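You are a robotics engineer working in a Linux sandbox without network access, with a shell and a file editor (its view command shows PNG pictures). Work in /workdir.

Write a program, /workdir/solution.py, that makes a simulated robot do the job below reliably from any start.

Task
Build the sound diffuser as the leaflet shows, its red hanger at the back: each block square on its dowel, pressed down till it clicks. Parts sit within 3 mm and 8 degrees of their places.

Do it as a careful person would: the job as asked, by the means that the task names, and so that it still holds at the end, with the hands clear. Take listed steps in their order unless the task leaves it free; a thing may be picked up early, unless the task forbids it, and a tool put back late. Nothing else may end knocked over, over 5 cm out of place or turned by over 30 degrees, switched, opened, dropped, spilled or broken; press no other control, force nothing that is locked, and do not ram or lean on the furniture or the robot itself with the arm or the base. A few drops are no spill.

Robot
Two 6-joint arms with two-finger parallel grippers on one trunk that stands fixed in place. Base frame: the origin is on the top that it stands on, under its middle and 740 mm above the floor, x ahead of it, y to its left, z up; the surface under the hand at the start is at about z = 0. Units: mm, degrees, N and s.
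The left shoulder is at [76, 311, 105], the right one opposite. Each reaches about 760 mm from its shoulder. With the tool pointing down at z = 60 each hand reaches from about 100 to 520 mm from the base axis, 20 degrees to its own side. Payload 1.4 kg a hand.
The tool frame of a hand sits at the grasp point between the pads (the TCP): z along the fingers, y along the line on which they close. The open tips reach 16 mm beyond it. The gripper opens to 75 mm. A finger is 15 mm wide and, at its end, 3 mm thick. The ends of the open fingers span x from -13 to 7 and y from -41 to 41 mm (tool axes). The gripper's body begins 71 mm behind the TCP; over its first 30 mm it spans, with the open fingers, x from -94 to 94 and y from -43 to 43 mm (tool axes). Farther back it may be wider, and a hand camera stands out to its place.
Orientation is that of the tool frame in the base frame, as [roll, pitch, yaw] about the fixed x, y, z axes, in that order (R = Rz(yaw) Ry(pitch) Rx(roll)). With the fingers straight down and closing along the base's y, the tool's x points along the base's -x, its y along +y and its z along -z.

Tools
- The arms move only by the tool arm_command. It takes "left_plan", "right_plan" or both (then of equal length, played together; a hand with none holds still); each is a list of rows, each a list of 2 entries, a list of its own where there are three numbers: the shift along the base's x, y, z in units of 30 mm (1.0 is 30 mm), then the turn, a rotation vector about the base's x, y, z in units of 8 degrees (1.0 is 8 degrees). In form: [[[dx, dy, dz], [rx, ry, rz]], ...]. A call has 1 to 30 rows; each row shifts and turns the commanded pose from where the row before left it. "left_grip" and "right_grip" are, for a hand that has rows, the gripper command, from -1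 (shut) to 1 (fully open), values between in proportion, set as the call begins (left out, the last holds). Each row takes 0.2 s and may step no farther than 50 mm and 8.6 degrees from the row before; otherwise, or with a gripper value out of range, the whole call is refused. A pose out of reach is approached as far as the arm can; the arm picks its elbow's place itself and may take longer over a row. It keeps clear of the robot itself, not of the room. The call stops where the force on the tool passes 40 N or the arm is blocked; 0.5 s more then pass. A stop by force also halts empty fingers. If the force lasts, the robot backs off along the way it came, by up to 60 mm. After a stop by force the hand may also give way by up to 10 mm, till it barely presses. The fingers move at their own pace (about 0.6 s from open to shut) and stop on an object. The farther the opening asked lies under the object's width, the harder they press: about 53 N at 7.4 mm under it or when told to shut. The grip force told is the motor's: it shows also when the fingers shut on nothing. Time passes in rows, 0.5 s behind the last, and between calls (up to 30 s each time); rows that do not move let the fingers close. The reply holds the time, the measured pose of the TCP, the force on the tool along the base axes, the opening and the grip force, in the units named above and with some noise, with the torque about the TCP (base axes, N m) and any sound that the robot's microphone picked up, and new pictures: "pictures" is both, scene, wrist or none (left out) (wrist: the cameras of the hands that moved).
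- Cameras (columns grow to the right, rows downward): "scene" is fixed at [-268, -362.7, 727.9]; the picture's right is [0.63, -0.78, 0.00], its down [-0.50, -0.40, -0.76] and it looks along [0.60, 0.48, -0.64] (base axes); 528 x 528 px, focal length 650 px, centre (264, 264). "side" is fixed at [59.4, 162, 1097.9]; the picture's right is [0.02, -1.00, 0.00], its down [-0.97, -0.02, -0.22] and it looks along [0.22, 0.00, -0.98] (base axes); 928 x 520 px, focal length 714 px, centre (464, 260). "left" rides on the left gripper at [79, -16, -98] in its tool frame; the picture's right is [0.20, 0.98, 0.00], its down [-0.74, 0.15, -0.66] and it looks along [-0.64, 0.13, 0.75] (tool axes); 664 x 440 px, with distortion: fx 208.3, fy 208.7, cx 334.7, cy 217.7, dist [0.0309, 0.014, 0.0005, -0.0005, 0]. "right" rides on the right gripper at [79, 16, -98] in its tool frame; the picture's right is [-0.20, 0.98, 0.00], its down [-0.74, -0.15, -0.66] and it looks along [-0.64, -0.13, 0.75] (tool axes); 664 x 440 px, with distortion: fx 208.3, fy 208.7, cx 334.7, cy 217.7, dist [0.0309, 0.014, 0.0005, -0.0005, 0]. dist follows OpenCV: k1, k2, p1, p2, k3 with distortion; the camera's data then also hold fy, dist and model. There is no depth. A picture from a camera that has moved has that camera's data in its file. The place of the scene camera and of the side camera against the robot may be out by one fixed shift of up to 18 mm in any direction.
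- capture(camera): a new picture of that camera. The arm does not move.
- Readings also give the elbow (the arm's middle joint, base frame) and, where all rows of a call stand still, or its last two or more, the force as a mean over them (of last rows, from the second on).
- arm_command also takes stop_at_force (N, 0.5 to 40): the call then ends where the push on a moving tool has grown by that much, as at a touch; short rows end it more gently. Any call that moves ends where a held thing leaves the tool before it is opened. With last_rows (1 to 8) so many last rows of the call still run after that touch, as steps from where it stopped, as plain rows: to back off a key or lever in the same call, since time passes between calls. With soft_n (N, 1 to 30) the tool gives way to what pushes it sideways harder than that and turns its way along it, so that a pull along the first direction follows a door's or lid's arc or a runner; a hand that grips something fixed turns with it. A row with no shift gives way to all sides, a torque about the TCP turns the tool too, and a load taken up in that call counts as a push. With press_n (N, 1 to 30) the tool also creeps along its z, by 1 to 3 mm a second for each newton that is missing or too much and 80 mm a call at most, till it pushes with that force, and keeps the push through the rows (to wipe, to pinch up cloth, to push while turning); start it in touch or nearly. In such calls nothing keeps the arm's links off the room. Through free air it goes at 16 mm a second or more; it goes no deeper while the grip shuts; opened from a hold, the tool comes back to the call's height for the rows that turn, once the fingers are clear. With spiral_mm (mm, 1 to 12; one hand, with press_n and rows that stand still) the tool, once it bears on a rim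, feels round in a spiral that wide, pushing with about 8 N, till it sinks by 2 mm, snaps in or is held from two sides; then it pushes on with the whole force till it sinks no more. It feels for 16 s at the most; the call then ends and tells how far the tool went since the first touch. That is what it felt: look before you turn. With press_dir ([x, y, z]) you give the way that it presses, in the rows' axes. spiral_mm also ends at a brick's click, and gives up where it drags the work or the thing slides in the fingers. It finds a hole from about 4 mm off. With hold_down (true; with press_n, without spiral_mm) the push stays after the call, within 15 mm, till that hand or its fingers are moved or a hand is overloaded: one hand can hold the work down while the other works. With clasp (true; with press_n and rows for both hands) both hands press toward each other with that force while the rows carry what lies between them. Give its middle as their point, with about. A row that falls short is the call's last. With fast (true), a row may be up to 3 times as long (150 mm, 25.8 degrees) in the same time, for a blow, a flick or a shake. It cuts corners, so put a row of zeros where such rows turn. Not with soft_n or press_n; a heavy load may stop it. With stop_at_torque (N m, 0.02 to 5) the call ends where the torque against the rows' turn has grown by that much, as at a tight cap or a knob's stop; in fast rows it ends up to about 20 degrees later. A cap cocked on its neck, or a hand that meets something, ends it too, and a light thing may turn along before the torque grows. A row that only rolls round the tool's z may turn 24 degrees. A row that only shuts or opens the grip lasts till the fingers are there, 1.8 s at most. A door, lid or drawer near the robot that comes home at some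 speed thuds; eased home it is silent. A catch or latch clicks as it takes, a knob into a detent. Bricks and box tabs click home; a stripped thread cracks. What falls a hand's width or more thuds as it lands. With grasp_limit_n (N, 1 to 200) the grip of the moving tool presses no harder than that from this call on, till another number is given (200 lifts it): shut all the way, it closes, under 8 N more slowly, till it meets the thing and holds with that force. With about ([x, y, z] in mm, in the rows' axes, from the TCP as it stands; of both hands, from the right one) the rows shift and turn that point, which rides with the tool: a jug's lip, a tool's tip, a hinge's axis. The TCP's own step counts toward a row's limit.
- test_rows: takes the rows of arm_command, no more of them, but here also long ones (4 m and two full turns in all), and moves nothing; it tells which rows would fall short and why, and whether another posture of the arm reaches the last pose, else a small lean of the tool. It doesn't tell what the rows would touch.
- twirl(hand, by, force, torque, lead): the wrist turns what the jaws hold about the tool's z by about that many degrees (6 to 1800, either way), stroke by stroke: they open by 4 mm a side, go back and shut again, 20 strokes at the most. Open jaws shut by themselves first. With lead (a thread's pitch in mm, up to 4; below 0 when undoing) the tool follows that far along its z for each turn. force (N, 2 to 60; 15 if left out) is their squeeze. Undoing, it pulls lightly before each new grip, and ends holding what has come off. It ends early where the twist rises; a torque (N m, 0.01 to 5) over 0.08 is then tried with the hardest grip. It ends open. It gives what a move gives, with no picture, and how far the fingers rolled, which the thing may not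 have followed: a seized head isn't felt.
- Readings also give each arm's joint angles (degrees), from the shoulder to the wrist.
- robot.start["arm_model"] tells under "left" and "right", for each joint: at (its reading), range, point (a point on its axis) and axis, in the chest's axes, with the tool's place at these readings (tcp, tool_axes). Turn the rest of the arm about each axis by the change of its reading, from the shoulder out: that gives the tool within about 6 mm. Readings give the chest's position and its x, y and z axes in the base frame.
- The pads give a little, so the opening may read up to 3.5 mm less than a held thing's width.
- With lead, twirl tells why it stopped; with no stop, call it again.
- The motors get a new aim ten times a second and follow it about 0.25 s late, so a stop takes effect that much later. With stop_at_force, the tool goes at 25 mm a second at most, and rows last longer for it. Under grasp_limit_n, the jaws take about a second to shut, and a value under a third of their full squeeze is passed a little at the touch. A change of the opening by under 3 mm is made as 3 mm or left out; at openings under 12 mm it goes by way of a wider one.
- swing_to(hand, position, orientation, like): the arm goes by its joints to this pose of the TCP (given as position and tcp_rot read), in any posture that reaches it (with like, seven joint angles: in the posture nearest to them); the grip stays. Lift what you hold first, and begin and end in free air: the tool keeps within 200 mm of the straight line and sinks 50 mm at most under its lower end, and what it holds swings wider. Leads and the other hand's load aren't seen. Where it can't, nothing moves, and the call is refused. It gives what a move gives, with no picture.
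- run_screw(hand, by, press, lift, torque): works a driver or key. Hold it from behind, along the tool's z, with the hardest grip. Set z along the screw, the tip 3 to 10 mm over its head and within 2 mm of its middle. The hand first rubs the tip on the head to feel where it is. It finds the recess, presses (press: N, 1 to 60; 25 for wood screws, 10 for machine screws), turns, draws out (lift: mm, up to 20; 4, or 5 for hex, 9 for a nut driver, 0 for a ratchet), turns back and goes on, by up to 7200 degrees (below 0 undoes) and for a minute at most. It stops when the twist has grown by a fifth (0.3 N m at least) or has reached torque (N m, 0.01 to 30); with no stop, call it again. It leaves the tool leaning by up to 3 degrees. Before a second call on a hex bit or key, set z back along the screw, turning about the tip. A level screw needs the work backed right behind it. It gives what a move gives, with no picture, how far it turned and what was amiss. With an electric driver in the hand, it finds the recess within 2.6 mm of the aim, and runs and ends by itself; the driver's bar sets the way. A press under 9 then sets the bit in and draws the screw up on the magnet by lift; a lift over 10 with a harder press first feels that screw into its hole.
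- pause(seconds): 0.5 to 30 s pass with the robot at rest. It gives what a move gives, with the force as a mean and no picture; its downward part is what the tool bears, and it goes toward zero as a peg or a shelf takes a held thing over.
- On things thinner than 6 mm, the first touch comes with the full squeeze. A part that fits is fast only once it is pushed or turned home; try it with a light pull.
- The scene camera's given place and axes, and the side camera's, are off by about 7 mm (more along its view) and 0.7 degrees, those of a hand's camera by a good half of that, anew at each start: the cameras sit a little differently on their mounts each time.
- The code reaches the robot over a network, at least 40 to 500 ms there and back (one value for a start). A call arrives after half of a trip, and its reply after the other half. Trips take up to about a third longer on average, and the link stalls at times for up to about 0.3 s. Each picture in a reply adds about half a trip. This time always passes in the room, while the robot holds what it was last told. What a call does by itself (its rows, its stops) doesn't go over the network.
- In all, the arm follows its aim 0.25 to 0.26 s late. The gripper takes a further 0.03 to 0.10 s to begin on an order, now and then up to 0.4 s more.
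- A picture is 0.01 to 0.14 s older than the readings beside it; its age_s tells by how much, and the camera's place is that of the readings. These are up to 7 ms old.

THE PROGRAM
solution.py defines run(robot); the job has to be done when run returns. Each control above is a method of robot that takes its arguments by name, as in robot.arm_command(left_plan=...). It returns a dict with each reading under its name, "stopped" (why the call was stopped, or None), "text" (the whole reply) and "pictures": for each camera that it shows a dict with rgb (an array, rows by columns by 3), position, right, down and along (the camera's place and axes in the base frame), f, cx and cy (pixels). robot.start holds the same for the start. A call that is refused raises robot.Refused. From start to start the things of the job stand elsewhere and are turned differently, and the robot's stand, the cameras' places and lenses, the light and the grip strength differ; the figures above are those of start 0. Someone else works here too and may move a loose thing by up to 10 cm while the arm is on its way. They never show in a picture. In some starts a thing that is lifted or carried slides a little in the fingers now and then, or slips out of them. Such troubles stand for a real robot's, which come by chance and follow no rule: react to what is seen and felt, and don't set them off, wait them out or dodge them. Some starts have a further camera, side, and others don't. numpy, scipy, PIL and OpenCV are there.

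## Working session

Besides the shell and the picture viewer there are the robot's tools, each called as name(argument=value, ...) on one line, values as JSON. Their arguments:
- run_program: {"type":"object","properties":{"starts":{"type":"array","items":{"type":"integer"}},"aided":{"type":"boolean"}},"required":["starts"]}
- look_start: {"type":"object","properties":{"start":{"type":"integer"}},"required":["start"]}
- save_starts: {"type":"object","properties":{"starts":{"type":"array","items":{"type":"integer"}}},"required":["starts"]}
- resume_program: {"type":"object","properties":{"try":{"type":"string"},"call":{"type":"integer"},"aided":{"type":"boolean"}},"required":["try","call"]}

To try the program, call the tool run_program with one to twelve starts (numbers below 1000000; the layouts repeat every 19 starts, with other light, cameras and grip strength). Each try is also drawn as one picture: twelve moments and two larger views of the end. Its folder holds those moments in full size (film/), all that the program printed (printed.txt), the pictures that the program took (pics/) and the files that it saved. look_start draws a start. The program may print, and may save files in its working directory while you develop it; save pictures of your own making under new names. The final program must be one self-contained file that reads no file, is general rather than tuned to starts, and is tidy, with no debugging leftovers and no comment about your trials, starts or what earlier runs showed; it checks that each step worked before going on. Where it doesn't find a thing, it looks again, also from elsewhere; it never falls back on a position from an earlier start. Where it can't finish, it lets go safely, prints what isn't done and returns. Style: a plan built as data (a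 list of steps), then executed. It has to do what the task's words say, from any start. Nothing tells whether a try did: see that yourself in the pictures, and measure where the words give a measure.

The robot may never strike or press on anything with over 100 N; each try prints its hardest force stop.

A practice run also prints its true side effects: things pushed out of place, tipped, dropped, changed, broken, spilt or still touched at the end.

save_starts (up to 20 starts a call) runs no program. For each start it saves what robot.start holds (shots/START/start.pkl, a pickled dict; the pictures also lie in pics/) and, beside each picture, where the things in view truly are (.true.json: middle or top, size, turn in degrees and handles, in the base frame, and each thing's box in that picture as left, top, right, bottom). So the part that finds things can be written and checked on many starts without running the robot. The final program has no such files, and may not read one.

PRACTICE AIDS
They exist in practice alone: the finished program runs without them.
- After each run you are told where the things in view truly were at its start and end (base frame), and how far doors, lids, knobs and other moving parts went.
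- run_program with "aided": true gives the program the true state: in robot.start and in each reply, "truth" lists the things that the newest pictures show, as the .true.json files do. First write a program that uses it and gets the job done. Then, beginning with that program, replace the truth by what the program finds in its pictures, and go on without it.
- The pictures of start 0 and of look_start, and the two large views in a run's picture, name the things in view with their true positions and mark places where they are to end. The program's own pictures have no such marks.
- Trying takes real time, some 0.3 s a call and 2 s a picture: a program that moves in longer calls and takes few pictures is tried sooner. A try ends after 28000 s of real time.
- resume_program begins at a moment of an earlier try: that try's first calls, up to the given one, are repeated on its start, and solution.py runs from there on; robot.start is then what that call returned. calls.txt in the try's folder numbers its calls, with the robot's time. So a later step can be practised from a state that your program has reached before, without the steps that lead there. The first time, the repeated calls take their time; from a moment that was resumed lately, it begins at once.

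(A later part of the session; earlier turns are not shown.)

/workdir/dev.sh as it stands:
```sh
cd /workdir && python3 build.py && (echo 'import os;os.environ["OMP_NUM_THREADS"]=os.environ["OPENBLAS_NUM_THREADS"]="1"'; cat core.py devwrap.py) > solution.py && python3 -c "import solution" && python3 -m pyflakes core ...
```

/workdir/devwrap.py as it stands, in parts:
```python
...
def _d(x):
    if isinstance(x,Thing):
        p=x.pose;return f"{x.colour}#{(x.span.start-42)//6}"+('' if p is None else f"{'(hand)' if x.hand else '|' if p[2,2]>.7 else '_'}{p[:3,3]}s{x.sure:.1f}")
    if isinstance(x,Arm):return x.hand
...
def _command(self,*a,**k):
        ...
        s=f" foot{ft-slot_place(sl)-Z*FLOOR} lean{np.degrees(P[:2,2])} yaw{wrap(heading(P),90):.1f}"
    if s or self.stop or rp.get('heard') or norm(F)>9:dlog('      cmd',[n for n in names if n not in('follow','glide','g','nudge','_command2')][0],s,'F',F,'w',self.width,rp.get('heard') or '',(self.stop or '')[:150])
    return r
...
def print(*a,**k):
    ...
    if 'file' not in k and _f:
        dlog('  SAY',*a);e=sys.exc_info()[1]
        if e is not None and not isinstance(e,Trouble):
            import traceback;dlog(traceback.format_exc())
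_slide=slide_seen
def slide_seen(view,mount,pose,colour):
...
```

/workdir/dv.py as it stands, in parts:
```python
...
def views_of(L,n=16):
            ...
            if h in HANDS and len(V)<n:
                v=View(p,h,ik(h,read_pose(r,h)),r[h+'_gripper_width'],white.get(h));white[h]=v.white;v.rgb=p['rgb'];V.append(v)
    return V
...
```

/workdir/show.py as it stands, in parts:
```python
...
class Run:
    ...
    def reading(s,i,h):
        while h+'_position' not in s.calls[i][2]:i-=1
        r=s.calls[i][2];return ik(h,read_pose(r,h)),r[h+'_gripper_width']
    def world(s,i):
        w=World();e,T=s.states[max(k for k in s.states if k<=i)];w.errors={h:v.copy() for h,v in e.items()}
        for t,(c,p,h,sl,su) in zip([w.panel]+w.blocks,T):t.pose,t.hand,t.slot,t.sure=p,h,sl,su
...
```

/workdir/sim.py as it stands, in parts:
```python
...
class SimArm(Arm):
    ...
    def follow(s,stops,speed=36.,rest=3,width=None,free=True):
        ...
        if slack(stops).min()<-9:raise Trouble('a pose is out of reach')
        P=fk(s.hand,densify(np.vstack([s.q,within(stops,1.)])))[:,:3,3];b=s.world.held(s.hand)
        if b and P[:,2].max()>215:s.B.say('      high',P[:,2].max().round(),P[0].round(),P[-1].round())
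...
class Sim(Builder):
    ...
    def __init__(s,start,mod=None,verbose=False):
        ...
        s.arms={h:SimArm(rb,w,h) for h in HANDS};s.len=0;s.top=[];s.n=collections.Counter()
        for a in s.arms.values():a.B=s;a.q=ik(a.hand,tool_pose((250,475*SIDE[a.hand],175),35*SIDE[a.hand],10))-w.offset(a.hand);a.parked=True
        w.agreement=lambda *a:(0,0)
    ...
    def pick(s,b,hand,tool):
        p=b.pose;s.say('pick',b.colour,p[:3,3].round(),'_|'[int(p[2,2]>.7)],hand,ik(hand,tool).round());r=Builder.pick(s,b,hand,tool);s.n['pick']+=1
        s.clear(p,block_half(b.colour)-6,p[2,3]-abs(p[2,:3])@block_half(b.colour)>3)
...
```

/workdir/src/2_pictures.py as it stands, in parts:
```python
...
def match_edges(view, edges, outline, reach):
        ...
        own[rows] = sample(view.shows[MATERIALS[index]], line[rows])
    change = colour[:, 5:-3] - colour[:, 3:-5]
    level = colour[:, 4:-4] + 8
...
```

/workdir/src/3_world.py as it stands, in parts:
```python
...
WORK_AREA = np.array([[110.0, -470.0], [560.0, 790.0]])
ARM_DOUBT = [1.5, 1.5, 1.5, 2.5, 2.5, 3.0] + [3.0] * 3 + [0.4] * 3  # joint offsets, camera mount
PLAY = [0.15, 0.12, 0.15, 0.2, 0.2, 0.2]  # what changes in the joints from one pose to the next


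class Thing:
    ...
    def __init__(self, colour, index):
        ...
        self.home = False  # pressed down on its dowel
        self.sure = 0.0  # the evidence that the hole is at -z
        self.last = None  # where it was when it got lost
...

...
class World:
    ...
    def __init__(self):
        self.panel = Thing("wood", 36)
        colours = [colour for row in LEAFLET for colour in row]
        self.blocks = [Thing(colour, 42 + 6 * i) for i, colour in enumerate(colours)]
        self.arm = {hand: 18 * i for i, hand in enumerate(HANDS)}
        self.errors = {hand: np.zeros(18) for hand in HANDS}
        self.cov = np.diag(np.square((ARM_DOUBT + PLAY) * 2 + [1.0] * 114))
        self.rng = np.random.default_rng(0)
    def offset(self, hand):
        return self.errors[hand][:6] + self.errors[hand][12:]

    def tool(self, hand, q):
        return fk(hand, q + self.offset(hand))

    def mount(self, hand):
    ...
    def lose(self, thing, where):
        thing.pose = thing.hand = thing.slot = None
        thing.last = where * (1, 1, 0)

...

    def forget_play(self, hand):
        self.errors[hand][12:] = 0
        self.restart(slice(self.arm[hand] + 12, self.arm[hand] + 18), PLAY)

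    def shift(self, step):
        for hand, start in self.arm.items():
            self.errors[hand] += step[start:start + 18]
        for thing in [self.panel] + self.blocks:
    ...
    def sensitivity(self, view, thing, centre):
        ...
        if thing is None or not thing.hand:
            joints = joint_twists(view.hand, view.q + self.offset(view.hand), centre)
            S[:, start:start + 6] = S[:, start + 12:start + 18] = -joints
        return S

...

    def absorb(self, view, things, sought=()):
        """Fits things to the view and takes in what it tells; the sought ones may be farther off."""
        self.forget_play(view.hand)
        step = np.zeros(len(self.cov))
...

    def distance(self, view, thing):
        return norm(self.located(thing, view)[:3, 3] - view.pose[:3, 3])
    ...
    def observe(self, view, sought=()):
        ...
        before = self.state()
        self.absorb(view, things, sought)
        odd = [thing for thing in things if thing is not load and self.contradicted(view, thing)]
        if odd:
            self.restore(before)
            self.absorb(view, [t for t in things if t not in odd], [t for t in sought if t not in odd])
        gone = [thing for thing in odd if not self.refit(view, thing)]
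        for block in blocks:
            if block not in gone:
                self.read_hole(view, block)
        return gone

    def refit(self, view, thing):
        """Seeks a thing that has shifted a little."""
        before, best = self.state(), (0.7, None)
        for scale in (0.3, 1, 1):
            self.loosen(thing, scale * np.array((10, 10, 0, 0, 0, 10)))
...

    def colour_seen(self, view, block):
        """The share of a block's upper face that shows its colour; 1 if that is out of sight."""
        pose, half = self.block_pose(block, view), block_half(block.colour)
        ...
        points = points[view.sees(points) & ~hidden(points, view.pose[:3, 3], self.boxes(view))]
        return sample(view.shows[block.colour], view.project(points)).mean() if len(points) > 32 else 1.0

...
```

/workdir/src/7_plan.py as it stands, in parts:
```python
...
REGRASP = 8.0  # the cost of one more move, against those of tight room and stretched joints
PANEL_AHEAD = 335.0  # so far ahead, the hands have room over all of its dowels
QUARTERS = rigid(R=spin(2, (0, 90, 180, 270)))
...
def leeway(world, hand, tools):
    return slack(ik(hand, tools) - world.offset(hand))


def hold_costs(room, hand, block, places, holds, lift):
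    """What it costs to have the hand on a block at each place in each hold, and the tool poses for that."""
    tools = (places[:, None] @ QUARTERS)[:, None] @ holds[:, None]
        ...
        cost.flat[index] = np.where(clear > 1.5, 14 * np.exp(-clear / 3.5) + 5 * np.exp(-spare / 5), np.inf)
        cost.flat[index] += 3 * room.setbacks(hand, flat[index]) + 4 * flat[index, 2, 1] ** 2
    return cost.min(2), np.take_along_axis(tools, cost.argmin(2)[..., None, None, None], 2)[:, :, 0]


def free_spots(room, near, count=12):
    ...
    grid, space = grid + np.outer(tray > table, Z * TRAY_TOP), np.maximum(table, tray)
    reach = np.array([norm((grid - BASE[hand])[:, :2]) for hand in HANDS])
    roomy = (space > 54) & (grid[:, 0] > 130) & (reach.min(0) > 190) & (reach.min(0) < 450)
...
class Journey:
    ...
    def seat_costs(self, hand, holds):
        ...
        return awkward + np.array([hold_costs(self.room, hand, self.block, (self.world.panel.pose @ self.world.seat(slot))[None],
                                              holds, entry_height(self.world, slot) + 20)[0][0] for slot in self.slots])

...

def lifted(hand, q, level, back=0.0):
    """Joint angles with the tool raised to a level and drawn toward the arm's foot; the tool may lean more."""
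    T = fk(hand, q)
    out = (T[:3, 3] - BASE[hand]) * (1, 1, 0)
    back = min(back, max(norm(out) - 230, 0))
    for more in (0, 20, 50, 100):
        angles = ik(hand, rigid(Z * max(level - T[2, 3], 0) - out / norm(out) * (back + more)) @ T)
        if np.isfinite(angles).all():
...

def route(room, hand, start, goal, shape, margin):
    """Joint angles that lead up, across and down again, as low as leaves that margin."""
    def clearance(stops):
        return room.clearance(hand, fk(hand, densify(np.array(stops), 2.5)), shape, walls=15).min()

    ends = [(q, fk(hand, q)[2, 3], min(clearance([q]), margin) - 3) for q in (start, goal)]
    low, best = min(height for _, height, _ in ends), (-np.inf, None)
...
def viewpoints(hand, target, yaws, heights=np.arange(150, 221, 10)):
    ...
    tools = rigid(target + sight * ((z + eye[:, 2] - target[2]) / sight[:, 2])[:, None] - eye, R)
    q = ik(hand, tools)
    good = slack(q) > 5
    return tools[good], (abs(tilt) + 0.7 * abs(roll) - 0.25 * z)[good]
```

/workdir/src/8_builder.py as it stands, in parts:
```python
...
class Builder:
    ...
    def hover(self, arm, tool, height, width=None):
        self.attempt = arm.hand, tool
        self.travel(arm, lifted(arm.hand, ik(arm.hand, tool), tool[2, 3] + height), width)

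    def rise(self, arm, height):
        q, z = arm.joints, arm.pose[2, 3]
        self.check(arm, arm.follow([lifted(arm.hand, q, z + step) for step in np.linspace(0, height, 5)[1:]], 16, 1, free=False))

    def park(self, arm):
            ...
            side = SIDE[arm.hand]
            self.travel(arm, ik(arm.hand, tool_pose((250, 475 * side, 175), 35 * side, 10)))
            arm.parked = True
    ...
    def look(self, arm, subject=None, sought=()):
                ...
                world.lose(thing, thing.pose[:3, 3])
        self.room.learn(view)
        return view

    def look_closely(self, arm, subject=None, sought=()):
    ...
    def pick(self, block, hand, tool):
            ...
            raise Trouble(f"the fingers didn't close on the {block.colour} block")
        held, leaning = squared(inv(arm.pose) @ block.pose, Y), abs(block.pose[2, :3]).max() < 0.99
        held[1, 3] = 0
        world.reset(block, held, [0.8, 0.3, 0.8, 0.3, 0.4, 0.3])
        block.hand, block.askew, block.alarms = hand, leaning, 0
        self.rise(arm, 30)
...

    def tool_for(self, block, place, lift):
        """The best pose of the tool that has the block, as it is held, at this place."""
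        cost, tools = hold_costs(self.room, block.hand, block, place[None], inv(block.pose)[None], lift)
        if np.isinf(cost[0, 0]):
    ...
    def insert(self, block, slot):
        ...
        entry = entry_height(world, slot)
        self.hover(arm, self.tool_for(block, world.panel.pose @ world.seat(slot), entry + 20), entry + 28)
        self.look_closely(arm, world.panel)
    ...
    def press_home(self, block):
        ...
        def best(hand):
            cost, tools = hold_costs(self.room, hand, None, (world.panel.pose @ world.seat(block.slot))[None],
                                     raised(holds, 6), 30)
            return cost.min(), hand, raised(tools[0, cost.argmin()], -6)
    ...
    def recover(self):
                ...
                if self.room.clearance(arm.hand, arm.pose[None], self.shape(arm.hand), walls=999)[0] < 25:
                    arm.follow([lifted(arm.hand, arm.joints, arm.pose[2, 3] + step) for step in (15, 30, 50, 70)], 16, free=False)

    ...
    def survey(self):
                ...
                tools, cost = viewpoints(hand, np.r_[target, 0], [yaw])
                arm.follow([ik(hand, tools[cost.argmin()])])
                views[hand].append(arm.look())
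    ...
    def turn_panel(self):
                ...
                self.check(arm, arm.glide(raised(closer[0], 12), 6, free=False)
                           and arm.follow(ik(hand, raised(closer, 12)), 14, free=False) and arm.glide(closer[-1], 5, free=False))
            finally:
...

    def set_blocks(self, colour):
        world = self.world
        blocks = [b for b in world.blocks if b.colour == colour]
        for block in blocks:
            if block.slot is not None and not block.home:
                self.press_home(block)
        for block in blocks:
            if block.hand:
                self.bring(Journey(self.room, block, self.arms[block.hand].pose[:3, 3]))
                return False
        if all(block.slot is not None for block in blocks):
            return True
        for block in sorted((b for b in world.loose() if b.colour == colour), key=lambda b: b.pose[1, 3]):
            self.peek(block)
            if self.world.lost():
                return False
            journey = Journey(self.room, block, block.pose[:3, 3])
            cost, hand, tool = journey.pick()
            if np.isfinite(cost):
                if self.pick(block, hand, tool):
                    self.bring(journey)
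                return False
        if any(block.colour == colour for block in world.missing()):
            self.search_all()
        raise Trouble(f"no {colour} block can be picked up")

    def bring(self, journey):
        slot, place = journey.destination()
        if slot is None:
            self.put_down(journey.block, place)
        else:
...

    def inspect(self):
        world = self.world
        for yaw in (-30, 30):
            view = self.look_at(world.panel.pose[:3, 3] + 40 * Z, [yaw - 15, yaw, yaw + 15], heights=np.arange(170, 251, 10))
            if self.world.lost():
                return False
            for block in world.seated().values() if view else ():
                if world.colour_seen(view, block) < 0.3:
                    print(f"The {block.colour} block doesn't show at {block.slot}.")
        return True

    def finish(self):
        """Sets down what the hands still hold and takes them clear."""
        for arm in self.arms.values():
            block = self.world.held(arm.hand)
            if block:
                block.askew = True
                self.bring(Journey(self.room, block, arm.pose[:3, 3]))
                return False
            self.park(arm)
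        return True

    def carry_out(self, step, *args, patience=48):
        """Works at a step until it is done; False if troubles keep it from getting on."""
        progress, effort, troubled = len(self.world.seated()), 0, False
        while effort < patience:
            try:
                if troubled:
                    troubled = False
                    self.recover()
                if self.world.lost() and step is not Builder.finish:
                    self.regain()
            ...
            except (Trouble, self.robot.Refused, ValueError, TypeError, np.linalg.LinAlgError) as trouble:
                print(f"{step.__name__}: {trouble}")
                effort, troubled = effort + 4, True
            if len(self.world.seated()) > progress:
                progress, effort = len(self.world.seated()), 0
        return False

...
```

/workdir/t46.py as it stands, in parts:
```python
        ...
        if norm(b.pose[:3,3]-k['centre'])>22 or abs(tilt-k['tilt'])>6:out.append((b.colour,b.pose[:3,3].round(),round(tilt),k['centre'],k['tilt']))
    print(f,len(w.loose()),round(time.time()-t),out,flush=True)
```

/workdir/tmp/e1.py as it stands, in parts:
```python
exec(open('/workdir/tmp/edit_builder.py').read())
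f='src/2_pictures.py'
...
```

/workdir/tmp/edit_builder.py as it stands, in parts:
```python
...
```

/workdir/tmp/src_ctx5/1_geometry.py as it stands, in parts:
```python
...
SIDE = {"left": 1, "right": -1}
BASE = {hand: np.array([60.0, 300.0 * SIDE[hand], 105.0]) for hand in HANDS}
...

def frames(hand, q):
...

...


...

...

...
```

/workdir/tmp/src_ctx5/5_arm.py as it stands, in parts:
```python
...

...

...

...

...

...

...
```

```bash
cd /workdir && export OMP_NUM_THREADS=1 && cp -r src tmp/src_ctx6 && python3 - <<'E'
exec(open('/workdir/tmp/edit_builder.py').read())
f='src/1_geometry.py'
sub(f,'BASE = {hand: np.array([60.0, 300.0 * SIDE[hand], 105.0]) for hand in HANDS}','BASE = {hand: rigid((60.0, 300.0 * SIDE[hand], 105.0)) for hand in HANDS}  # the arms\' feet, as the readings have them')
sub(f,'''def frames(hand, q):
    """The frames of the six joints and of the tool."""
    T, chain = rigid(BASE[hand]), []''','''def frames(base, q):
    """The frames of the six joints and of the tool."""
    T, chain = base, []''')
sub(f,'''def fk(hand, q):
    return frames(hand, q)[-1]''','''def fk(base, q):
    return frames(base, q)[-1]''')
sub(f,'def ik(hand, T):','def ik(base, T):')
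sub(f,'''    F = T @ inv(FLANGE)
    w = F[..., :3, 3] - BASE[hand]
''','''    F = inv(base) @ T @ inv(FLANGE)
    w = F[..., :3, 3]
''')
between(f,'def joint_twists','def finger_points','''def joint_twists(base, q, centre):
    """Shift of centre and turn of the tool for one degree of each joint (6 x 6)."""
    chain = frames(base, q)
    axes = np.stack([T[..., :3, axis] for T, axis in zip(chain, AXES)], -2)
    points = np.stack([T[..., :3, 3] for T in chain[:6]], -2)
    return flip(np.concatenate([np.radians(np.cross(axes, centre[..., None, :] - points)), axes], -1))


''')
f='src/3_world.py'
sub(f,'''ARM_DOUBT = [1.5, 1.5, 1.5, 2.5, 2.5, 3.0] + [3.0] * 3 + [0.4] * 3  # joint offsets, camera mount
PLAY = [0.15, 0.12, 0.15, 0.2, 0.2, 0.2]  # what changes in the joints from one pose to the next
''','''ARM_DOUBT = [1.2, 1.2, 1.2, 2.5, 2.5, 3.0] + [4.0] * 3 + [0.4] * 3  # joint offsets, camera mount
PLAY = [0.15, 0.12, 0.15, 0.2, 0.2, 0.2]  # what changes in the joints from one pose to the next
BASE_DOUBT = [8.0, 3.0, 3.0, 0.4, 0.6, 0.0]
ARM_SAG = np.eye(24)[1] - np.eye(24)[22]  # the shoulder hangs a degree low, the foot leans a degree back
''')
sub(f,'Thing("wood", 36)','Thing("wood", 48)')
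sub(f,'Thing(colour, 42 + 6 * i)','Thing(colour, 54 + 6 * i)')
sub(f,'{hand: 18 * i for','{hand: 24 * i for')
sub(f,'{hand: np.zeros(18) for hand','{hand: ARM_SAG.copy() for hand')
sub(f,'(ARM_DOUBT + PLAY) * 2','(ARM_DOUBT + PLAY + BASE_DOUBT) * 2')
sub(f,'''        return self.errors[hand][:6] + self.errors[hand][12:]

    def tool(self, hand, q):
        return fk(hand, q + self.offset(hand))
''','''        return self.errors[hand][:6] + self.errors[hand][12:18]

    def base(self, hand):
        return about(self.errors[hand][18:], BASE[hand][:3, 3]) @ BASE[hand]

    def tool(self, hand, q):
        return fk(self.base(hand), q + self.offset(hand))
''')
sub(f,'''    def forget_play(self, hand):
        self.errors[hand][12:] = 0
        self.restart(slice(self.arm[hand] + 12, self.arm[hand] + 18), PLAY)
''','''    def forget_play(self, hand, scale):
        self.errors[hand][12:18] = 0
        self.restart(slice(self.arm[hand] + 12, self.arm[hand] + 18), scale * np.array(PLAY))
''')
sub(f,'step[start:start + 18]','step[start:start + 24]')
sub(f,'''            joints = joint_twists(view.hand, view.q + self.offset(view.hand), centre)
            S[:, start:start + 6] = S[:, start + 12:start + 18] = -joints
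''','''            base = self.base(view.hand)
            S[:, start:start + 6] = S[:, start + 12:start + 18] = -joint_twists(base, view.q + self.offset(view.hand), centre)
            S[:, start + 18:start + 24] = -lever(base[:3, 3], np.eye(3), centre)
''')
sub(f,'''    def absorb(self, view, things, sought=()):''','''    def absorb(self, view, things, sought=(), play=1.0):''')
sub(f,'self.forget_play(view.hand)','self.forget_play(view.hand, play)')
sub(f,'''        self.absorb(view, things, sought)
        odd = [thing for thing in things if thing is not load and self.contradicted(view, thing)]
        if odd:
            self.restore(before)
            self.absorb(view, [t for t in things if t not in odd], [t for t in sought if t not in odd])
''','''        self.absorb(view, things, sought)
        fit, state, play = self.overall(view, things), self.state(), 1.0
        if fit < 0.75:
            self.restore(before)
            self.absorb(view, things, sought, 5.0)
            if self.overall(view, things) > fit + 0.08:
                play = 5.0
            else:
                self.restore(state)
                self.place_view(view)
        odd = [thing for thing in things if thing is not load and self.contradicted(view, thing)]
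        if odd:
            self.restore(before)
            self.absorb(view, [t for t in things if t not in odd], [t for t in sought if t not in odd], play)
''')
sub(f,'''    def distance(self, view, thing):''','''    def overall(self, view, things):
        """The share of the outlines that the view shows as expected, a held block aside."""
        counts, parts = np.reshape([self.agreement(view, thing) for thing in things if not thing.hand], (-1, 2)).T
        return (counts @ parts + 10) / (counts.sum() + 10)

    def distance(self, view, thing):''')
f='src/5_arm.py'
sub(f,'''class Arm:''','''def leaning(base, q, point, force):
    """The aims that make an arm at q push straight down at a point with about that force."""
    torques = -force * np.degrees(joint_twists(base, q, point)[..., 2, :])
    return q + torques / STIFFNESS + BAND * np.clip(torques / 1500, -1, 1)


class Arm:''')
sub(f,'self.q = ik(self.hand, rigid(','self.q = ik(BASE[self.hand], rigid(')
between(f,'    def command(self','        grip = {} if','''    def solve(self, tools):
        """True joint angles for true poses."""
        return ik(self.world.base(self.hand), tools)

    def rows(self, aims):
        poses, rows = fk(BASE[self.hand], np.vstack([self.aim, aims])), []
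        for step in map(gap, poses, poses[1:]):
            parts = 1 + int(max(norm(step[:3]) / 48, norm(step[3:]) / 8.3))
            rows += [[(step[:3] / 30 / parts).tolist(), (step[3:] / 8 / parts).tolist()]] * parts
        return rows

    def command(self, aims=(), rest=2, width=None):
        """Sends rows through these aims; False if the call was stopped."""
        aims = within(np.reshape(aims, (-1, 6)), 0.4)
        rows = self.rows(aims) + [STILL] * rest
''')
sub(f,'        self.aim = aims[-1]\n','        self.aim = aims[-1] if len(aims) else self.aim\n')
sub(f,'poses = fk(self.hand, path)','poses = fk(BASE[self.hand], path)')
sub(f,'moves = joint_twists(self.hand, self.joints, here)','moves = joint_twists(self.world.base(self.hand), self.joints, here)')
sub(f,'self.follow(ik(self.hand, straight(self.pose, goal))[1:]','self.follow(self.solve(straight(self.pose, goal))[1:]')
sub(f,'self.follow([ik(self.hand, goal)])','self.follow([self.solve(goal)])')
between(f,'    def press(self','    def relax','''    def press(self, force, point):
        """Leans straight down with about that force at a point of the tool; False if the arm can't."""
        aim = leaning(self.world.base(self.hand), self.joints, apply(self.pose, point), force) - self.world.offset(self.hand)
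        trial = self.robot.test_rows(**{self.hand + "_plan": self.rows(within(aim, 0.4))})
        return "hand would fall short" not in trial["text"] and self.command([aim], rest=3)

''')
f='src/7_plan.py'
sub(f,'slack(ik(hand, tools) - world.offset(hand))','slack(ik(world.base(hand), tools) - world.offset(hand))')
sub(f,'norm((grid - BASE[hand])[:, :2])','norm((grid - BASE[hand][:3, 3])[:, :2])')
sub(f,'def lifted(hand, q, level, back=0.0):','def lifted(base, q, level, back=0.0):')
sub(f,'''    T = fk(hand, q)
    out = (T[:3, 3] - BASE[hand]) * (1, 1, 0)''','''    T = fk(base, q)
    out = (T - base)[:3, 3] * (1, 1, 0)''')
sub(f,'angles = ik(hand, rigid(Z','angles = ik(base, rigid(Z')
sub(f,'fk(hand, densify(np.array(stops), 2.5)), shape, walls=15).min()\n\n','fk(base, densify(np.array(stops), 2.5)), shape, walls=15).min()\n\n    base = room.world.base(hand)\n')
sub(f,'ends = [(q, fk(hand, q)[2, 3]','ends = [(q, fk(base, q)[2, 3]')
sub(f,'lifted(hand, q,','lifted(base, q,',n=2)
sub(f,'    q = ik(hand, tools)\n    good = slack(q) > 5\n','    good = slack(ik(BASE[hand], tools)) > 5\n')
sub(f,'''def hold_costs(room, hand, block, places, holds, lift):
    """What it costs to have the hand on a block at each place in each hold, and the tool poses for that."""''','''def cramped(hand, tools, points, force):
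    """From 0 to 1: how far a push with that force would aim the camera into the arm's own foot."""
    aimed = fk(BASE[hand], leaning(BASE[hand], ik(BASE[hand], tools), points, force)) @ MOUNT[hand]
    return np.nan_to_num(np.clip((80 - norm((aimed - BASE[hand])[:, :2, 3])) / 30, 0, 1))


def hold_costs(room, hand, block, places, holds, lift, push=0):
    """What it costs to have the hand on a block at each place in each hold, and the tool poses for that."""''')
sub(f,'''4 * flat[index, 2, 1] ** 2
''','''4 * flat[index, 2, 1] ** 2
        if push:
            cost.flat[index] += 10 * cramped(hand, flat[index], places[index // cost[0].size, :3, 3], push)
''')
sub(f,'holds, entry_height(self.world, slot) + 20)[0][0]','holds, entry_height(self.world, slot) + 20, USUAL_PUSH)[0][0]')
sub(f,'PANEL_AHEAD = 335.0','USUAL_PUSH = 26.0  # N that click most blocks home\nPANEL_AHEAD = 335.0')
f='src/8_builder.py'
sub(f,'lifted(arm.hand, ik(arm.hand, tool), tool[2, 3] + height)','lifted(self.world.base(arm.hand), arm.solve(tool), tool[2, 3] + height)')
sub(f,'''        q, z = arm.joints, arm.pose[2, 3]
        self.check(arm, arm.follow([lifted(arm.hand, q, z + step) for step in np.linspace(0, height, 5)[1:]], 16, 1, free=False))
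''','''        self.check(arm, arm.lift(height))
''')
sub(f,'self.travel(arm, ik(arm.hand, tool_pose((250','self.travel(arm, arm.solve(tool_pose((250')
sub(f,'arm.follow([ik(hand, tools[cost.argmin()])])','arm.follow([arm.solve(tools[cost.argmin()])])')
sub(f,'arm.follow(ik(hand, raised(closer, 12))','arm.follow(arm.solve(raised(closer, 12))')
sub(f,'arm.follow([lifted(arm.hand, arm.joints, arm.pose[2, 3] + step) for step in (15, 30, 50, 70)], 16, free=False)','arm.lift(70)')
sub(f,'raised(holds, 6), 30)','raised(holds, 6), 30, PUSHES[-2])')
sub(f,'''    def tool_for(self, block, place, lift):''','''    def tool_for(self, block, place, lift, push=0):''')
sub(f,'inv(block.pose)[None], lift)','inv(block.pose)[None], lift, push)')
sub(f,'world.seat(slot), entry + 20), entry + 28)','world.seat(slot), entry + 20, USUAL_PUSH), entry + 28)')
# move lifted into the arm's part
s=open('src/7_plan.py').read();i=s.index('def lifted(');j=s.index('def route(');L=s[i:j];open('src/7_plan.py','w').write(s[:i]+s[j:])
sub('src/5_arm.py','def leaning(',L+'def leaning(')
sub('src/5_arm.py','    def settle(self','''    def lift(self, height):
        levels = self.pose[2, 3] + np.linspace(0, height, 5)[1:]
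        return self.follow([lifted(self.world.base(self.hand), self.joints, z) for z in levels], 16, 1, free=False)

    def settle(self''')
sub('src/8_builder.py','held, leaning = squared(','held, tilted = squared(')
sub('src/8_builder.py','= hand, leaning, 0','= hand, tilted, 0')
sub('devwrap.py','x.span.start-42','x.span.start-54')
sub('show.py','return ik(h,read_pose','return ik(BASE[h],read_pose')
sub('show.py','w.errors={h:v.copy() for h,v in e.items()}','w.errors={h:np.r_[v,np.zeros(24-len(v))] for h,v in e.items()}')
sub('dv.py','ik(h,read_pose','ik(BASE[h],read_pose')
sub('sim.py','w.errors={h:v.copy() for h,v in e.items()}','w.errors={h:np.r_[v,np.zeros(24-len(v))] for h,v in e.items()}')
sub('sim.py','P=fk(s.hand,','P=fk(BASE[s.hand],');sub('sim.py','a.q=ik(a.hand,','a.q=a.solve(');sub('sim.py','ik(hand,tool).round()','ik(BASE[hand],tool).round()')
E
bash dev.sh; grep -n "fk(\|ik(" sim.py | cut -c1-150; tail -22 sim.py | cut -c1-260
```

```text
21:        P=fk(BASE[s.hand],densify(np.vstack([s.q,within(stops,1.)])))[:,:3,3];b=s.world.held(s.hand)
49:        p=b.pose;s.say('pick',b.colour,p[:3,3].round(),'_|'[int(p[2,2]>.7)],hand,ik(BASE[hand],tool).round());r=Builder.pick(s,b,hand,tool);s.n['pi
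        if old is not s.world.panel.pose:s.n['turn']+=1;s.clear(old@rigid((0,14,0)),np.array([126,77,0]))
        return r
    def say(s,*a):
        if s.verbose:print('   ',*a)
    def pick(s,b,hand,tool):
        p=b.pose;s.say('pick',b.colour,p[:3,3].round(),'_|'[int(p[2,2]>.7)],hand,ik(BASE[hand],tool).round());r=Builder.pick(s,b,hand,tool);s.n['pick']+=1
        s.clear(p,block_half(b.colour)-6,p[2,3]-abs(p[2,:3])@block_half(b.colour)>3)
        return r
    def put_down(s,b,place):
        r=Builder.put_down(s,b,place);s.n['put']+=1;s.say('  put',place[:3,3].round(),'_|'[int(place[2,2]>.7)],s.arms[s.attempt[0]].q.round());return r
    def insert(s,b,slot):s.say('  insert',slot);return Builder.insert(s,b,slot)
    def search_all(s):pass
def play(start,**k):
    t=time.time();S=Sim(start,**k);ok=True
    for name,step,*args in PLAN[1:-1]:
        if not S.carry_out(getattr(Sim,step.__name__),*args,patience=9):ok=False;break
    P=S.world.panel.pose
    print('start',start,'ok' if ok else 'FAIL',len(S.world.seated()),dict(S.n),'carry m',round(S.len/1000,1),'top',np.percentile(S.top or [0],[90,100]).round(),'panel',P[:2,3].round(),round(heading(P)),'t',round(time.time()-t),flush=True)
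    return S
if __name__=='__main__':
    v='-v' in sys.argv
    for s in [int(a) for a in sys.argv[1:] if a!='-v'] or RUNS:play(s,verbose=v)
```

```bash
cd /workdir && export OMP_NUM_THREADS=1 && python3 - <<'E'
exec(open('/workdir/tmp/edit_builder.py').read())
sub('src/2_pictures.py','''    change = colour[:, 5:-3]''','''    rows = edges[:, 9] == MATERIALS.index("orange")
    own[rows] += 0.4 * sample(view.shows["brown"], line[rows])  # as which it shows in deep shade
    change = colour[:, 5:-3]''')
sub('t46.py',"    print(f,len(w.loose())","""    E=np.array([b.pose[:3,3]-min((x for x in T if b.colour in x['name']),key=lambda x:norm(b.pose[:3,3]-x['centre']))['centre'] for b in w.loose()]);E=E[norm(E)<22]
    print('   err mean',E.mean(0),'sd',E.std(0),'base',w.errors['left'][18:],w.errors['right'][18:],'fit',np.round(np.mean([w.overall(v,[w.panel]+[b for b in w.loose() if w.distance(v,b)<350]) for v in V if not w.place_view(v)]),2))
    print(f,len(w.loose())""")
E
bash dev.sh; ls -d runs/016* runs/015*; (python3 t46.py runs/016_start0 runs/016_start5 runs/016_start9 > tmp/o1 2>&1 &  sleep 2; python3 t46.py runs/016_start6 runs/016_start8 runs/016_start10 >tmp/o2 2>&1; wait); cat tmp/o1 tmp/o2 | cut -c1-250
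```

```text
runs/015_start0
runs/015_start1
runs/015_start18
runs/015_start2
runs/015_start3
runs/015_start7
runs/016_start0
runs/016_start10
runs/016_start5
runs/016_start6
runs/016_start8
runs/016_start9
   err mean [-1.5 -0.7 -0. ] sd [3.6 2.3 0.6] base [-1.9  0.2  0.5  0.2 -0.9  0. ] [ 0.8 -0.1  1.7  0.2 -0.5  0. ] fit 0.76
runs/016_start0 18 17 [('cream', array([ 274., -252.,   15.]), 0, [302.0, -18.0, 21.0], 0), ('cream', array([ 315., -112.,   21.]), 1, [302.0, -18.0, 21.0], 0), ('cream', array([290., 391.,  21.]), 0, [291.0, 465.0, 21.0], 0)]
   err mean [ 1.5  3.4 -0. ] sd [0.6 2.  0.7] base [ 9.2  0.1 -3.5  0.4 -1.4  0. ] [-11.1   2.6  -0.    0.1  -0.9  -0. ] fit 0.6
runs/016_start5 18 16 [('cream', array([ 259., -247.,   15.]), 1, [291.0, -31.0, 21.0], 0), ('cream', array([ 291., -103.,   21.]), 1, [291.0, -31.0, 21.0], 0), ('cream', array([305., 387.,  21.]), 0, [307.0, 450.0, 21.0], 0)]
   err mean [-2.4 -3.4 -0.2] sd [3.9 2.4 0.6] base [-8.5  1.1  3.1  0.4 -1.   0. ] [ 3.3 -0.   0.2 -0.3 -0.8 -0. ] fit 0.69
runs/016_start9 18 17 [('cream', array([ 339., -376.,   15.]), 2, [291.0, -131.0, 21.0], 0), ('cream', array([ 283., -208.,   21.]), 1, [291.0, -131.0, 21.0], 0), ('cream', array([301., 281.,  21.]), 0, [291.0, 365.0, 21.0], 0)]
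   err mean [ 4.1  1.  -0.1] sd [0.7 2.1 0.4] base [-2.7  2.6  3.2  0.2 -0.9  0. ] [-6.8 -1.5 -1.  -0.1 -1.   0. ] fit 0.79
runs/016_start6 18 17 [('cream', array([ 267., -343.,   15.]), 1, [277.0, -124.0, 21.0], 0), ('cream', array([ 280., -198.,   21.]), 0, [277.0, -124.0, 21.0], 0), ('cream', array([294., 293.,  21.]), 0, [291.0, 365.0, 21.0], 0)]
   err mean [ 4.1 -3.2  0.3] sd [1.4 1.9 1.3] base [-1.8  0.8  1.2  0.3 -1.5 -0. ] [-6.8 -1.4  0.6 -0.1 -1.   0. ] fit 0.79
runs/016_start8 18 16 [('cream', array([ 243., -159.,   21.]), 1, [260.0, -71.0, 21.0], 0), ('orange', array([204., 571.,  25.]), 0, [200.0, 574.0, 20.0], 90), ('cream', array([245., 339.,  21.]), 0, [241.0, 415.0, 21.0], 0), ('cream', array([ 374., 
   err mean [-0.4 -0.7 -0.2] sd [1.  1.8 0.5] base [-0.   0.7  2.2  0.3 -0.5  0. ] [ 0.7 -1.5 -0.9 -0.1 -0.4  0. ] fit 0.66
runs/016_start10 18 16 [('cream', array([ 289., -165.,   21.]), 0, [287.0, -89.0, 21.0], 0), ('cream', array([ 293., -239.,   21.]), 0, [287.0, -89.0, 21.0], 0), ('cream', array([290., 291.,  21.]), 0, [291.0, 365.0, 21.0], 0)]
```

```bash
cd /workdir && export OMP_NUM_THREADS=1 && cat > jumps.py <<'E'
# panel's true pose over a run
import glob,pickle,sys,numpy as np
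for f in sys.argv[1:]:
    last=None;out=[];i=-1
    with open(f+'/log.pkl','rb') as h:
        while True:
            try:n,k,r=pickle.load(h)
            except Exception:break
            if n=='note':continue
            i+=1
            for t in r.get('truth',[]):
                if 'panel' in t['name']:
                    p=(int(t['centre'][0]),int(t['centre'][1]),int(t['yaw']))
                    if last is None or abs(np.subtract(p,last)).max()>6:out.append(f'{i}:{p}');last=p
    print(f[5:],' '.join(out),'end',p)
E
python3 jumps.py runs/016_start[0568] runs/015_start* runs/013_start*; grep -h "GONE" runs/016_start*/trace.txt | sed -E 's/.*(GONE.*)/\1/' | head -0
```

```text
016_start0 0:(294, 184, -90) 45:(287, 187, -90) 46:(340, 180, -89) end (340, 180, -89)
016_start5 0:(341, 196, 154) 45:(264, 175, -99) 46:(351, 177, -92) end (351, 177, -92)
016_start6 0:(340, 53, 14) 46:(259, 100, -13) 62:(261, 93, -13) 63:(375, 84, -77) 78:(388, 74, -90) end (387, 74, -90)
016_start8 0:(240, 137, -97) 45:(339, 113, -90) end (342, 112, -90)
015_start0 0:(294, 184, -90) end (293, 183, -90)
015_start1 0:(266, 280, -179) 43:(261, 209, -145) end (260, 210, -145)
015_start18 0:(310, 180, -30) 44:(319, 172, -90) end (319, 171, -91)
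015_start2 0:(296, 206, -179) 44:(279, 175, -92) end (277, 175, -92)
015_start3 0:(277, 211, 164) 46:(306, 196, -90) end (305, 197, -90)
015_start7 0:(288, 189, 30) 44:(284, 183, -66) 57:(293, 186, -90) end (293, 186, -91)
013_start0 0:(294, 184, -90) end (293, 183, -90)
013_start18 0:(310, 180, -30) 43:(319, 172, -90) end (319, 171, -90)
013_start4 0:(270, 113, -172) 45:(285, 82, -91) end (286, 81, -91)
013_start7 0:(288, 189, 30) 44:(276, 189, -62) 58:(284, 175, -91) end (284, 174, -91)
```

```bash
cd /workdir && export OMP_NUM_THREADS=1 && cat > moved.py <<'E'
# things that jump while no hand is near
import glob,pickle,sys,numpy as np
for f in sys.argv[1:]:
    last=None;out=[];i=-1;H=[]
    with open(f+'/log.pkl','rb') as h:
        while True:
            try:n,k,r=pickle.load(h)
            except Exception:break
            if n=='note':continue
            i+=1;T=r.get('truth')
            if not T or 'left_position' not in r:continue
            H=H[-1:]+[[r['left_position'],r['right_position']]];P=np.reshape(H,(-1,3))
            if last and len(last)==len(T):
                for a,b in zip(last,T):
                    d=np.subtract(b['centre'],a['centre'])
                    if a['name']==b['name'] and 12<np.linalg.norm(d)<115 and abs(d[2])<8 and a['centre'][2]<60 and np.linalg.norm(P-a['centre'],axis=1).min()>75 and not any(x['centre']==b['centre'] for x in last) and not any(x['centre']==a['centre'] for x in T):
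                        out.append(f"{i}:{a['name'].split()[0]} {[int(x) for x in a['centre']]} by {d.astype(int).tolist()} yaw {a['yaw']:.0f}->{b['yaw']:.0f}")
            last=T
    print(f[5:],'; '.join(out[:5]))
E
python3 moved.py runs/016_start[0568] runs/015_start* runs/013_start* runs/014*
```

```text
016_start0 
016_start5 
016_start6 50:blue [351, -123, 41] by [7, -50, 0] yaw -85->-86
016_start8 
015_start0 
015_start1 
015_start18 
015_start2 
015_start3 
015_start7 
013_start0 
013_start18 72:blue [365, -31, 41] by [25, -18, 0] yaw -86->-84
013_start4 
013_start7 Traceback (most recent call last):
  File "/workdir/moved.py", line 5, in <module>
    with open(f+'/log.pkl','rb') as h:
         ~~~~^^^^^^^^^^^^^^^^^^^
FileNotFoundError: [Errno 2] No such file or directory: 'runs/014_start0/log.pkl'
```

```bash
cd /workdir && export OMP_NUM_THREADS=1 && python3 - <<'E'
exec(open('/workdir/tmp/edit_builder.py').read())
f='src/3_world.py'
sub(f,'''        self.sure = 0.0  #''','''        self.checked = False  # a picture has shown it there
        self.origin = None  # where it was picked up
        self.sure = 0.0  #''')
sub(f,'''    def colour_seen(self, view, block):
        """The share of a block's upper face that shows its colour; 1 if that is out of sight."""''','''    def colour_seen(self, view, block):
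        """The share of a block's upper face that shows its colour; NaN if that is out of sight."""''')
sub(f,'if len(points) > 32 else 1.0','if len(points) > 32 else np.nan')
sub(f,'''        thing.pose = thing.hand = thing.slot = None
        thing.last = where * (1, 1, 0)''','''        thing.pose = thing.hand = thing.slot = None
        thing.last, thing.checked = where * (1, 1, 0), False''')
f='src/8_builder.py'
sub(f,'''        self.room.learn(view)
        return view
''','''        for block in world.seated().values() if world.panel.pose is not None else ():
            block.checked = block.checked or world.colour_seen(view, block) > 0.4
        self.room.learn(view)
        return view
''')
sub(f,'''        held[1, 3] = 0
''','''        held[1, 3], block.origin = 0, block.pose
''')
between(f,'    def set_blocks','    def bring','''    def set_blocks(self, colour):
        world = self.world
        blocks = [b for b in world.blocks if b.colour == colour]
        for block in world.blocks:
            if block.hand:
                block.askew |= block.colour != colour
                self.bring(Journey(self.room, block, self.arms[block.hand].pose[:3, 3]))
                return False
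        for block in blocks:
            if block.slot is not None and not block.home:
                self.press_home(block)
        if all(block.slot is not None for block in blocks):
            return True
        wanted = sorted((b for b in world.loose() if b.colour == colour), key=lambda b: b.pose[1, 3])
        in_the_way = [b for b in world.loose() if b.colour != colour and any(norm((b.pose - w.pose)[:3, 3]) < 100 for w in wanted)]
        for block in wanted + in_the_way:
            self.peek(block)
            if world.lost():
                return False
            journey = Journey(self.room, block, block.pose[:3, 3])
            cost, hand, tool = journey.pick()
            if np.isfinite(cost):
                if self.pick(block, hand, tool) and block in wanted:
                    self.bring(journey)
                return False
        if any(block.colour == colour for block in world.missing()):
            self.search_all()
        raise Trouble(f"no {colour} block can be picked up")

''')
between(f,'    def inspect','    def carry_out','''    def inspect(self):
        world = self.world
        for yaw in (-30, 30):
            self.look_at(world.panel.pose[:3, 3] + 40 * Z, [yaw - 15, yaw, yaw + 15], heights=np.arange(170, 251, 10))
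            if world.lost():
                return False
        unseen = [slot for slot, block in world.seated().items() if not block.checked]
        if unseen:
            raise Trouble(f"no picture shows the blocks at {unseen} in place")
        if abs(wrap(heading(world.panel.pose) - HEADING)) > 8:
            raise Trouble("the panel has been turned")
        return True

    def finish(self):
        """Sets down what the hands still hold and takes them clear."""
        for thing in self.world.lost():
            thing.last = None
        for arm in self.arms.values():
            block = self.world.held(arm.hand)
            if block and self.world.panel.pose is None:
                self.put_down(block, block.origin)
            elif block:
                block.askew = True
                self.bring(Journey(self.room, block, arm.pose[:3, 3]))
            if block:
                return False
        for arm in self.arms.values():
            self.park(arm)
        return True

''')
sub(f,'''        progress, effort, troubled = len(self.world.seated()), 0, False
''','''        progress, effort, troubled, told = len(self.world.seated()), 0, False, None
''')
sub(f,'''                print(f"{step.__name__}: {trouble}")
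                effort, troubled = effort + 4, True
''','''                if str(trouble) != told:
                    print(f"Trying again: {trouble}.")
                effort, troubled, told = effort + 4, True, str(trouble)
''')
sub(f,'''                progress, effort = len(self.world.seated()), 0
''','''                progress, effort, told = len(self.world.seated()), 0, None
''')
sub('devwrap.py',"_slide=slide_seen","""_rec=Builder.recover
_ti=Trouble.__init__
def _tinit(self,*a):_ti(self,*a);dlog('  !! TROUBLE',*a)
Trouble.__init__=_tinit
_slide=slide_seen""")
sub('devwrap.py',"dlog('  SAY',*a);e=","e=")
sub('devwrap.py',"        if e is not None and not isinstance(e,Trouble):","        if not isinstance(e,Trouble):dlog('  SAY',*a)\n        if e is not None and not isinstance(e,Trouble):")
sub('devwrap.py',"    if s or self.stop","    if s or self.stop")
E
bash dev.sh; timeout 550 python3 sim.py 0 18 2>&1 | tail -8 | cut -c1-200
```

```text
start 0 ok 18 {'turn': 1, 'pick': 25, 'put': 7} carry m 12.8 top [182. 296.] panel [333. 177.] -90 t 43
start 18 ok 18 {'turn': 1, 'pick': 24, 'put': 6} carry m 11.3 top [173. 258.] panel [335. 171.] -90 t 38
```

```bash
cd /workdir && grep -h "^calls" runs/016*/printed.txt; df -h . | tail -1; du -sh runs; (nohup sh -c 'while true; do free -m | awk "/Mem/{print strftime(\"%H:%M\"), \$3, \$7}"; sleep 20; done' > tmp/mem.log 2>&1 &)
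```

```text
calls 911 cpu 150 seated 18 home 18 heading -90.2
calls 863 cpu 124 seated 18 home 18 heading -90.4
calls 900 cpu 128 seated 18 home 18 heading -89.6
calls 966 cpu 135 seated 18 home 18 heading -89.6
/dev/vda        252G  3.6G   78G   5% /
1.2G	runs
```

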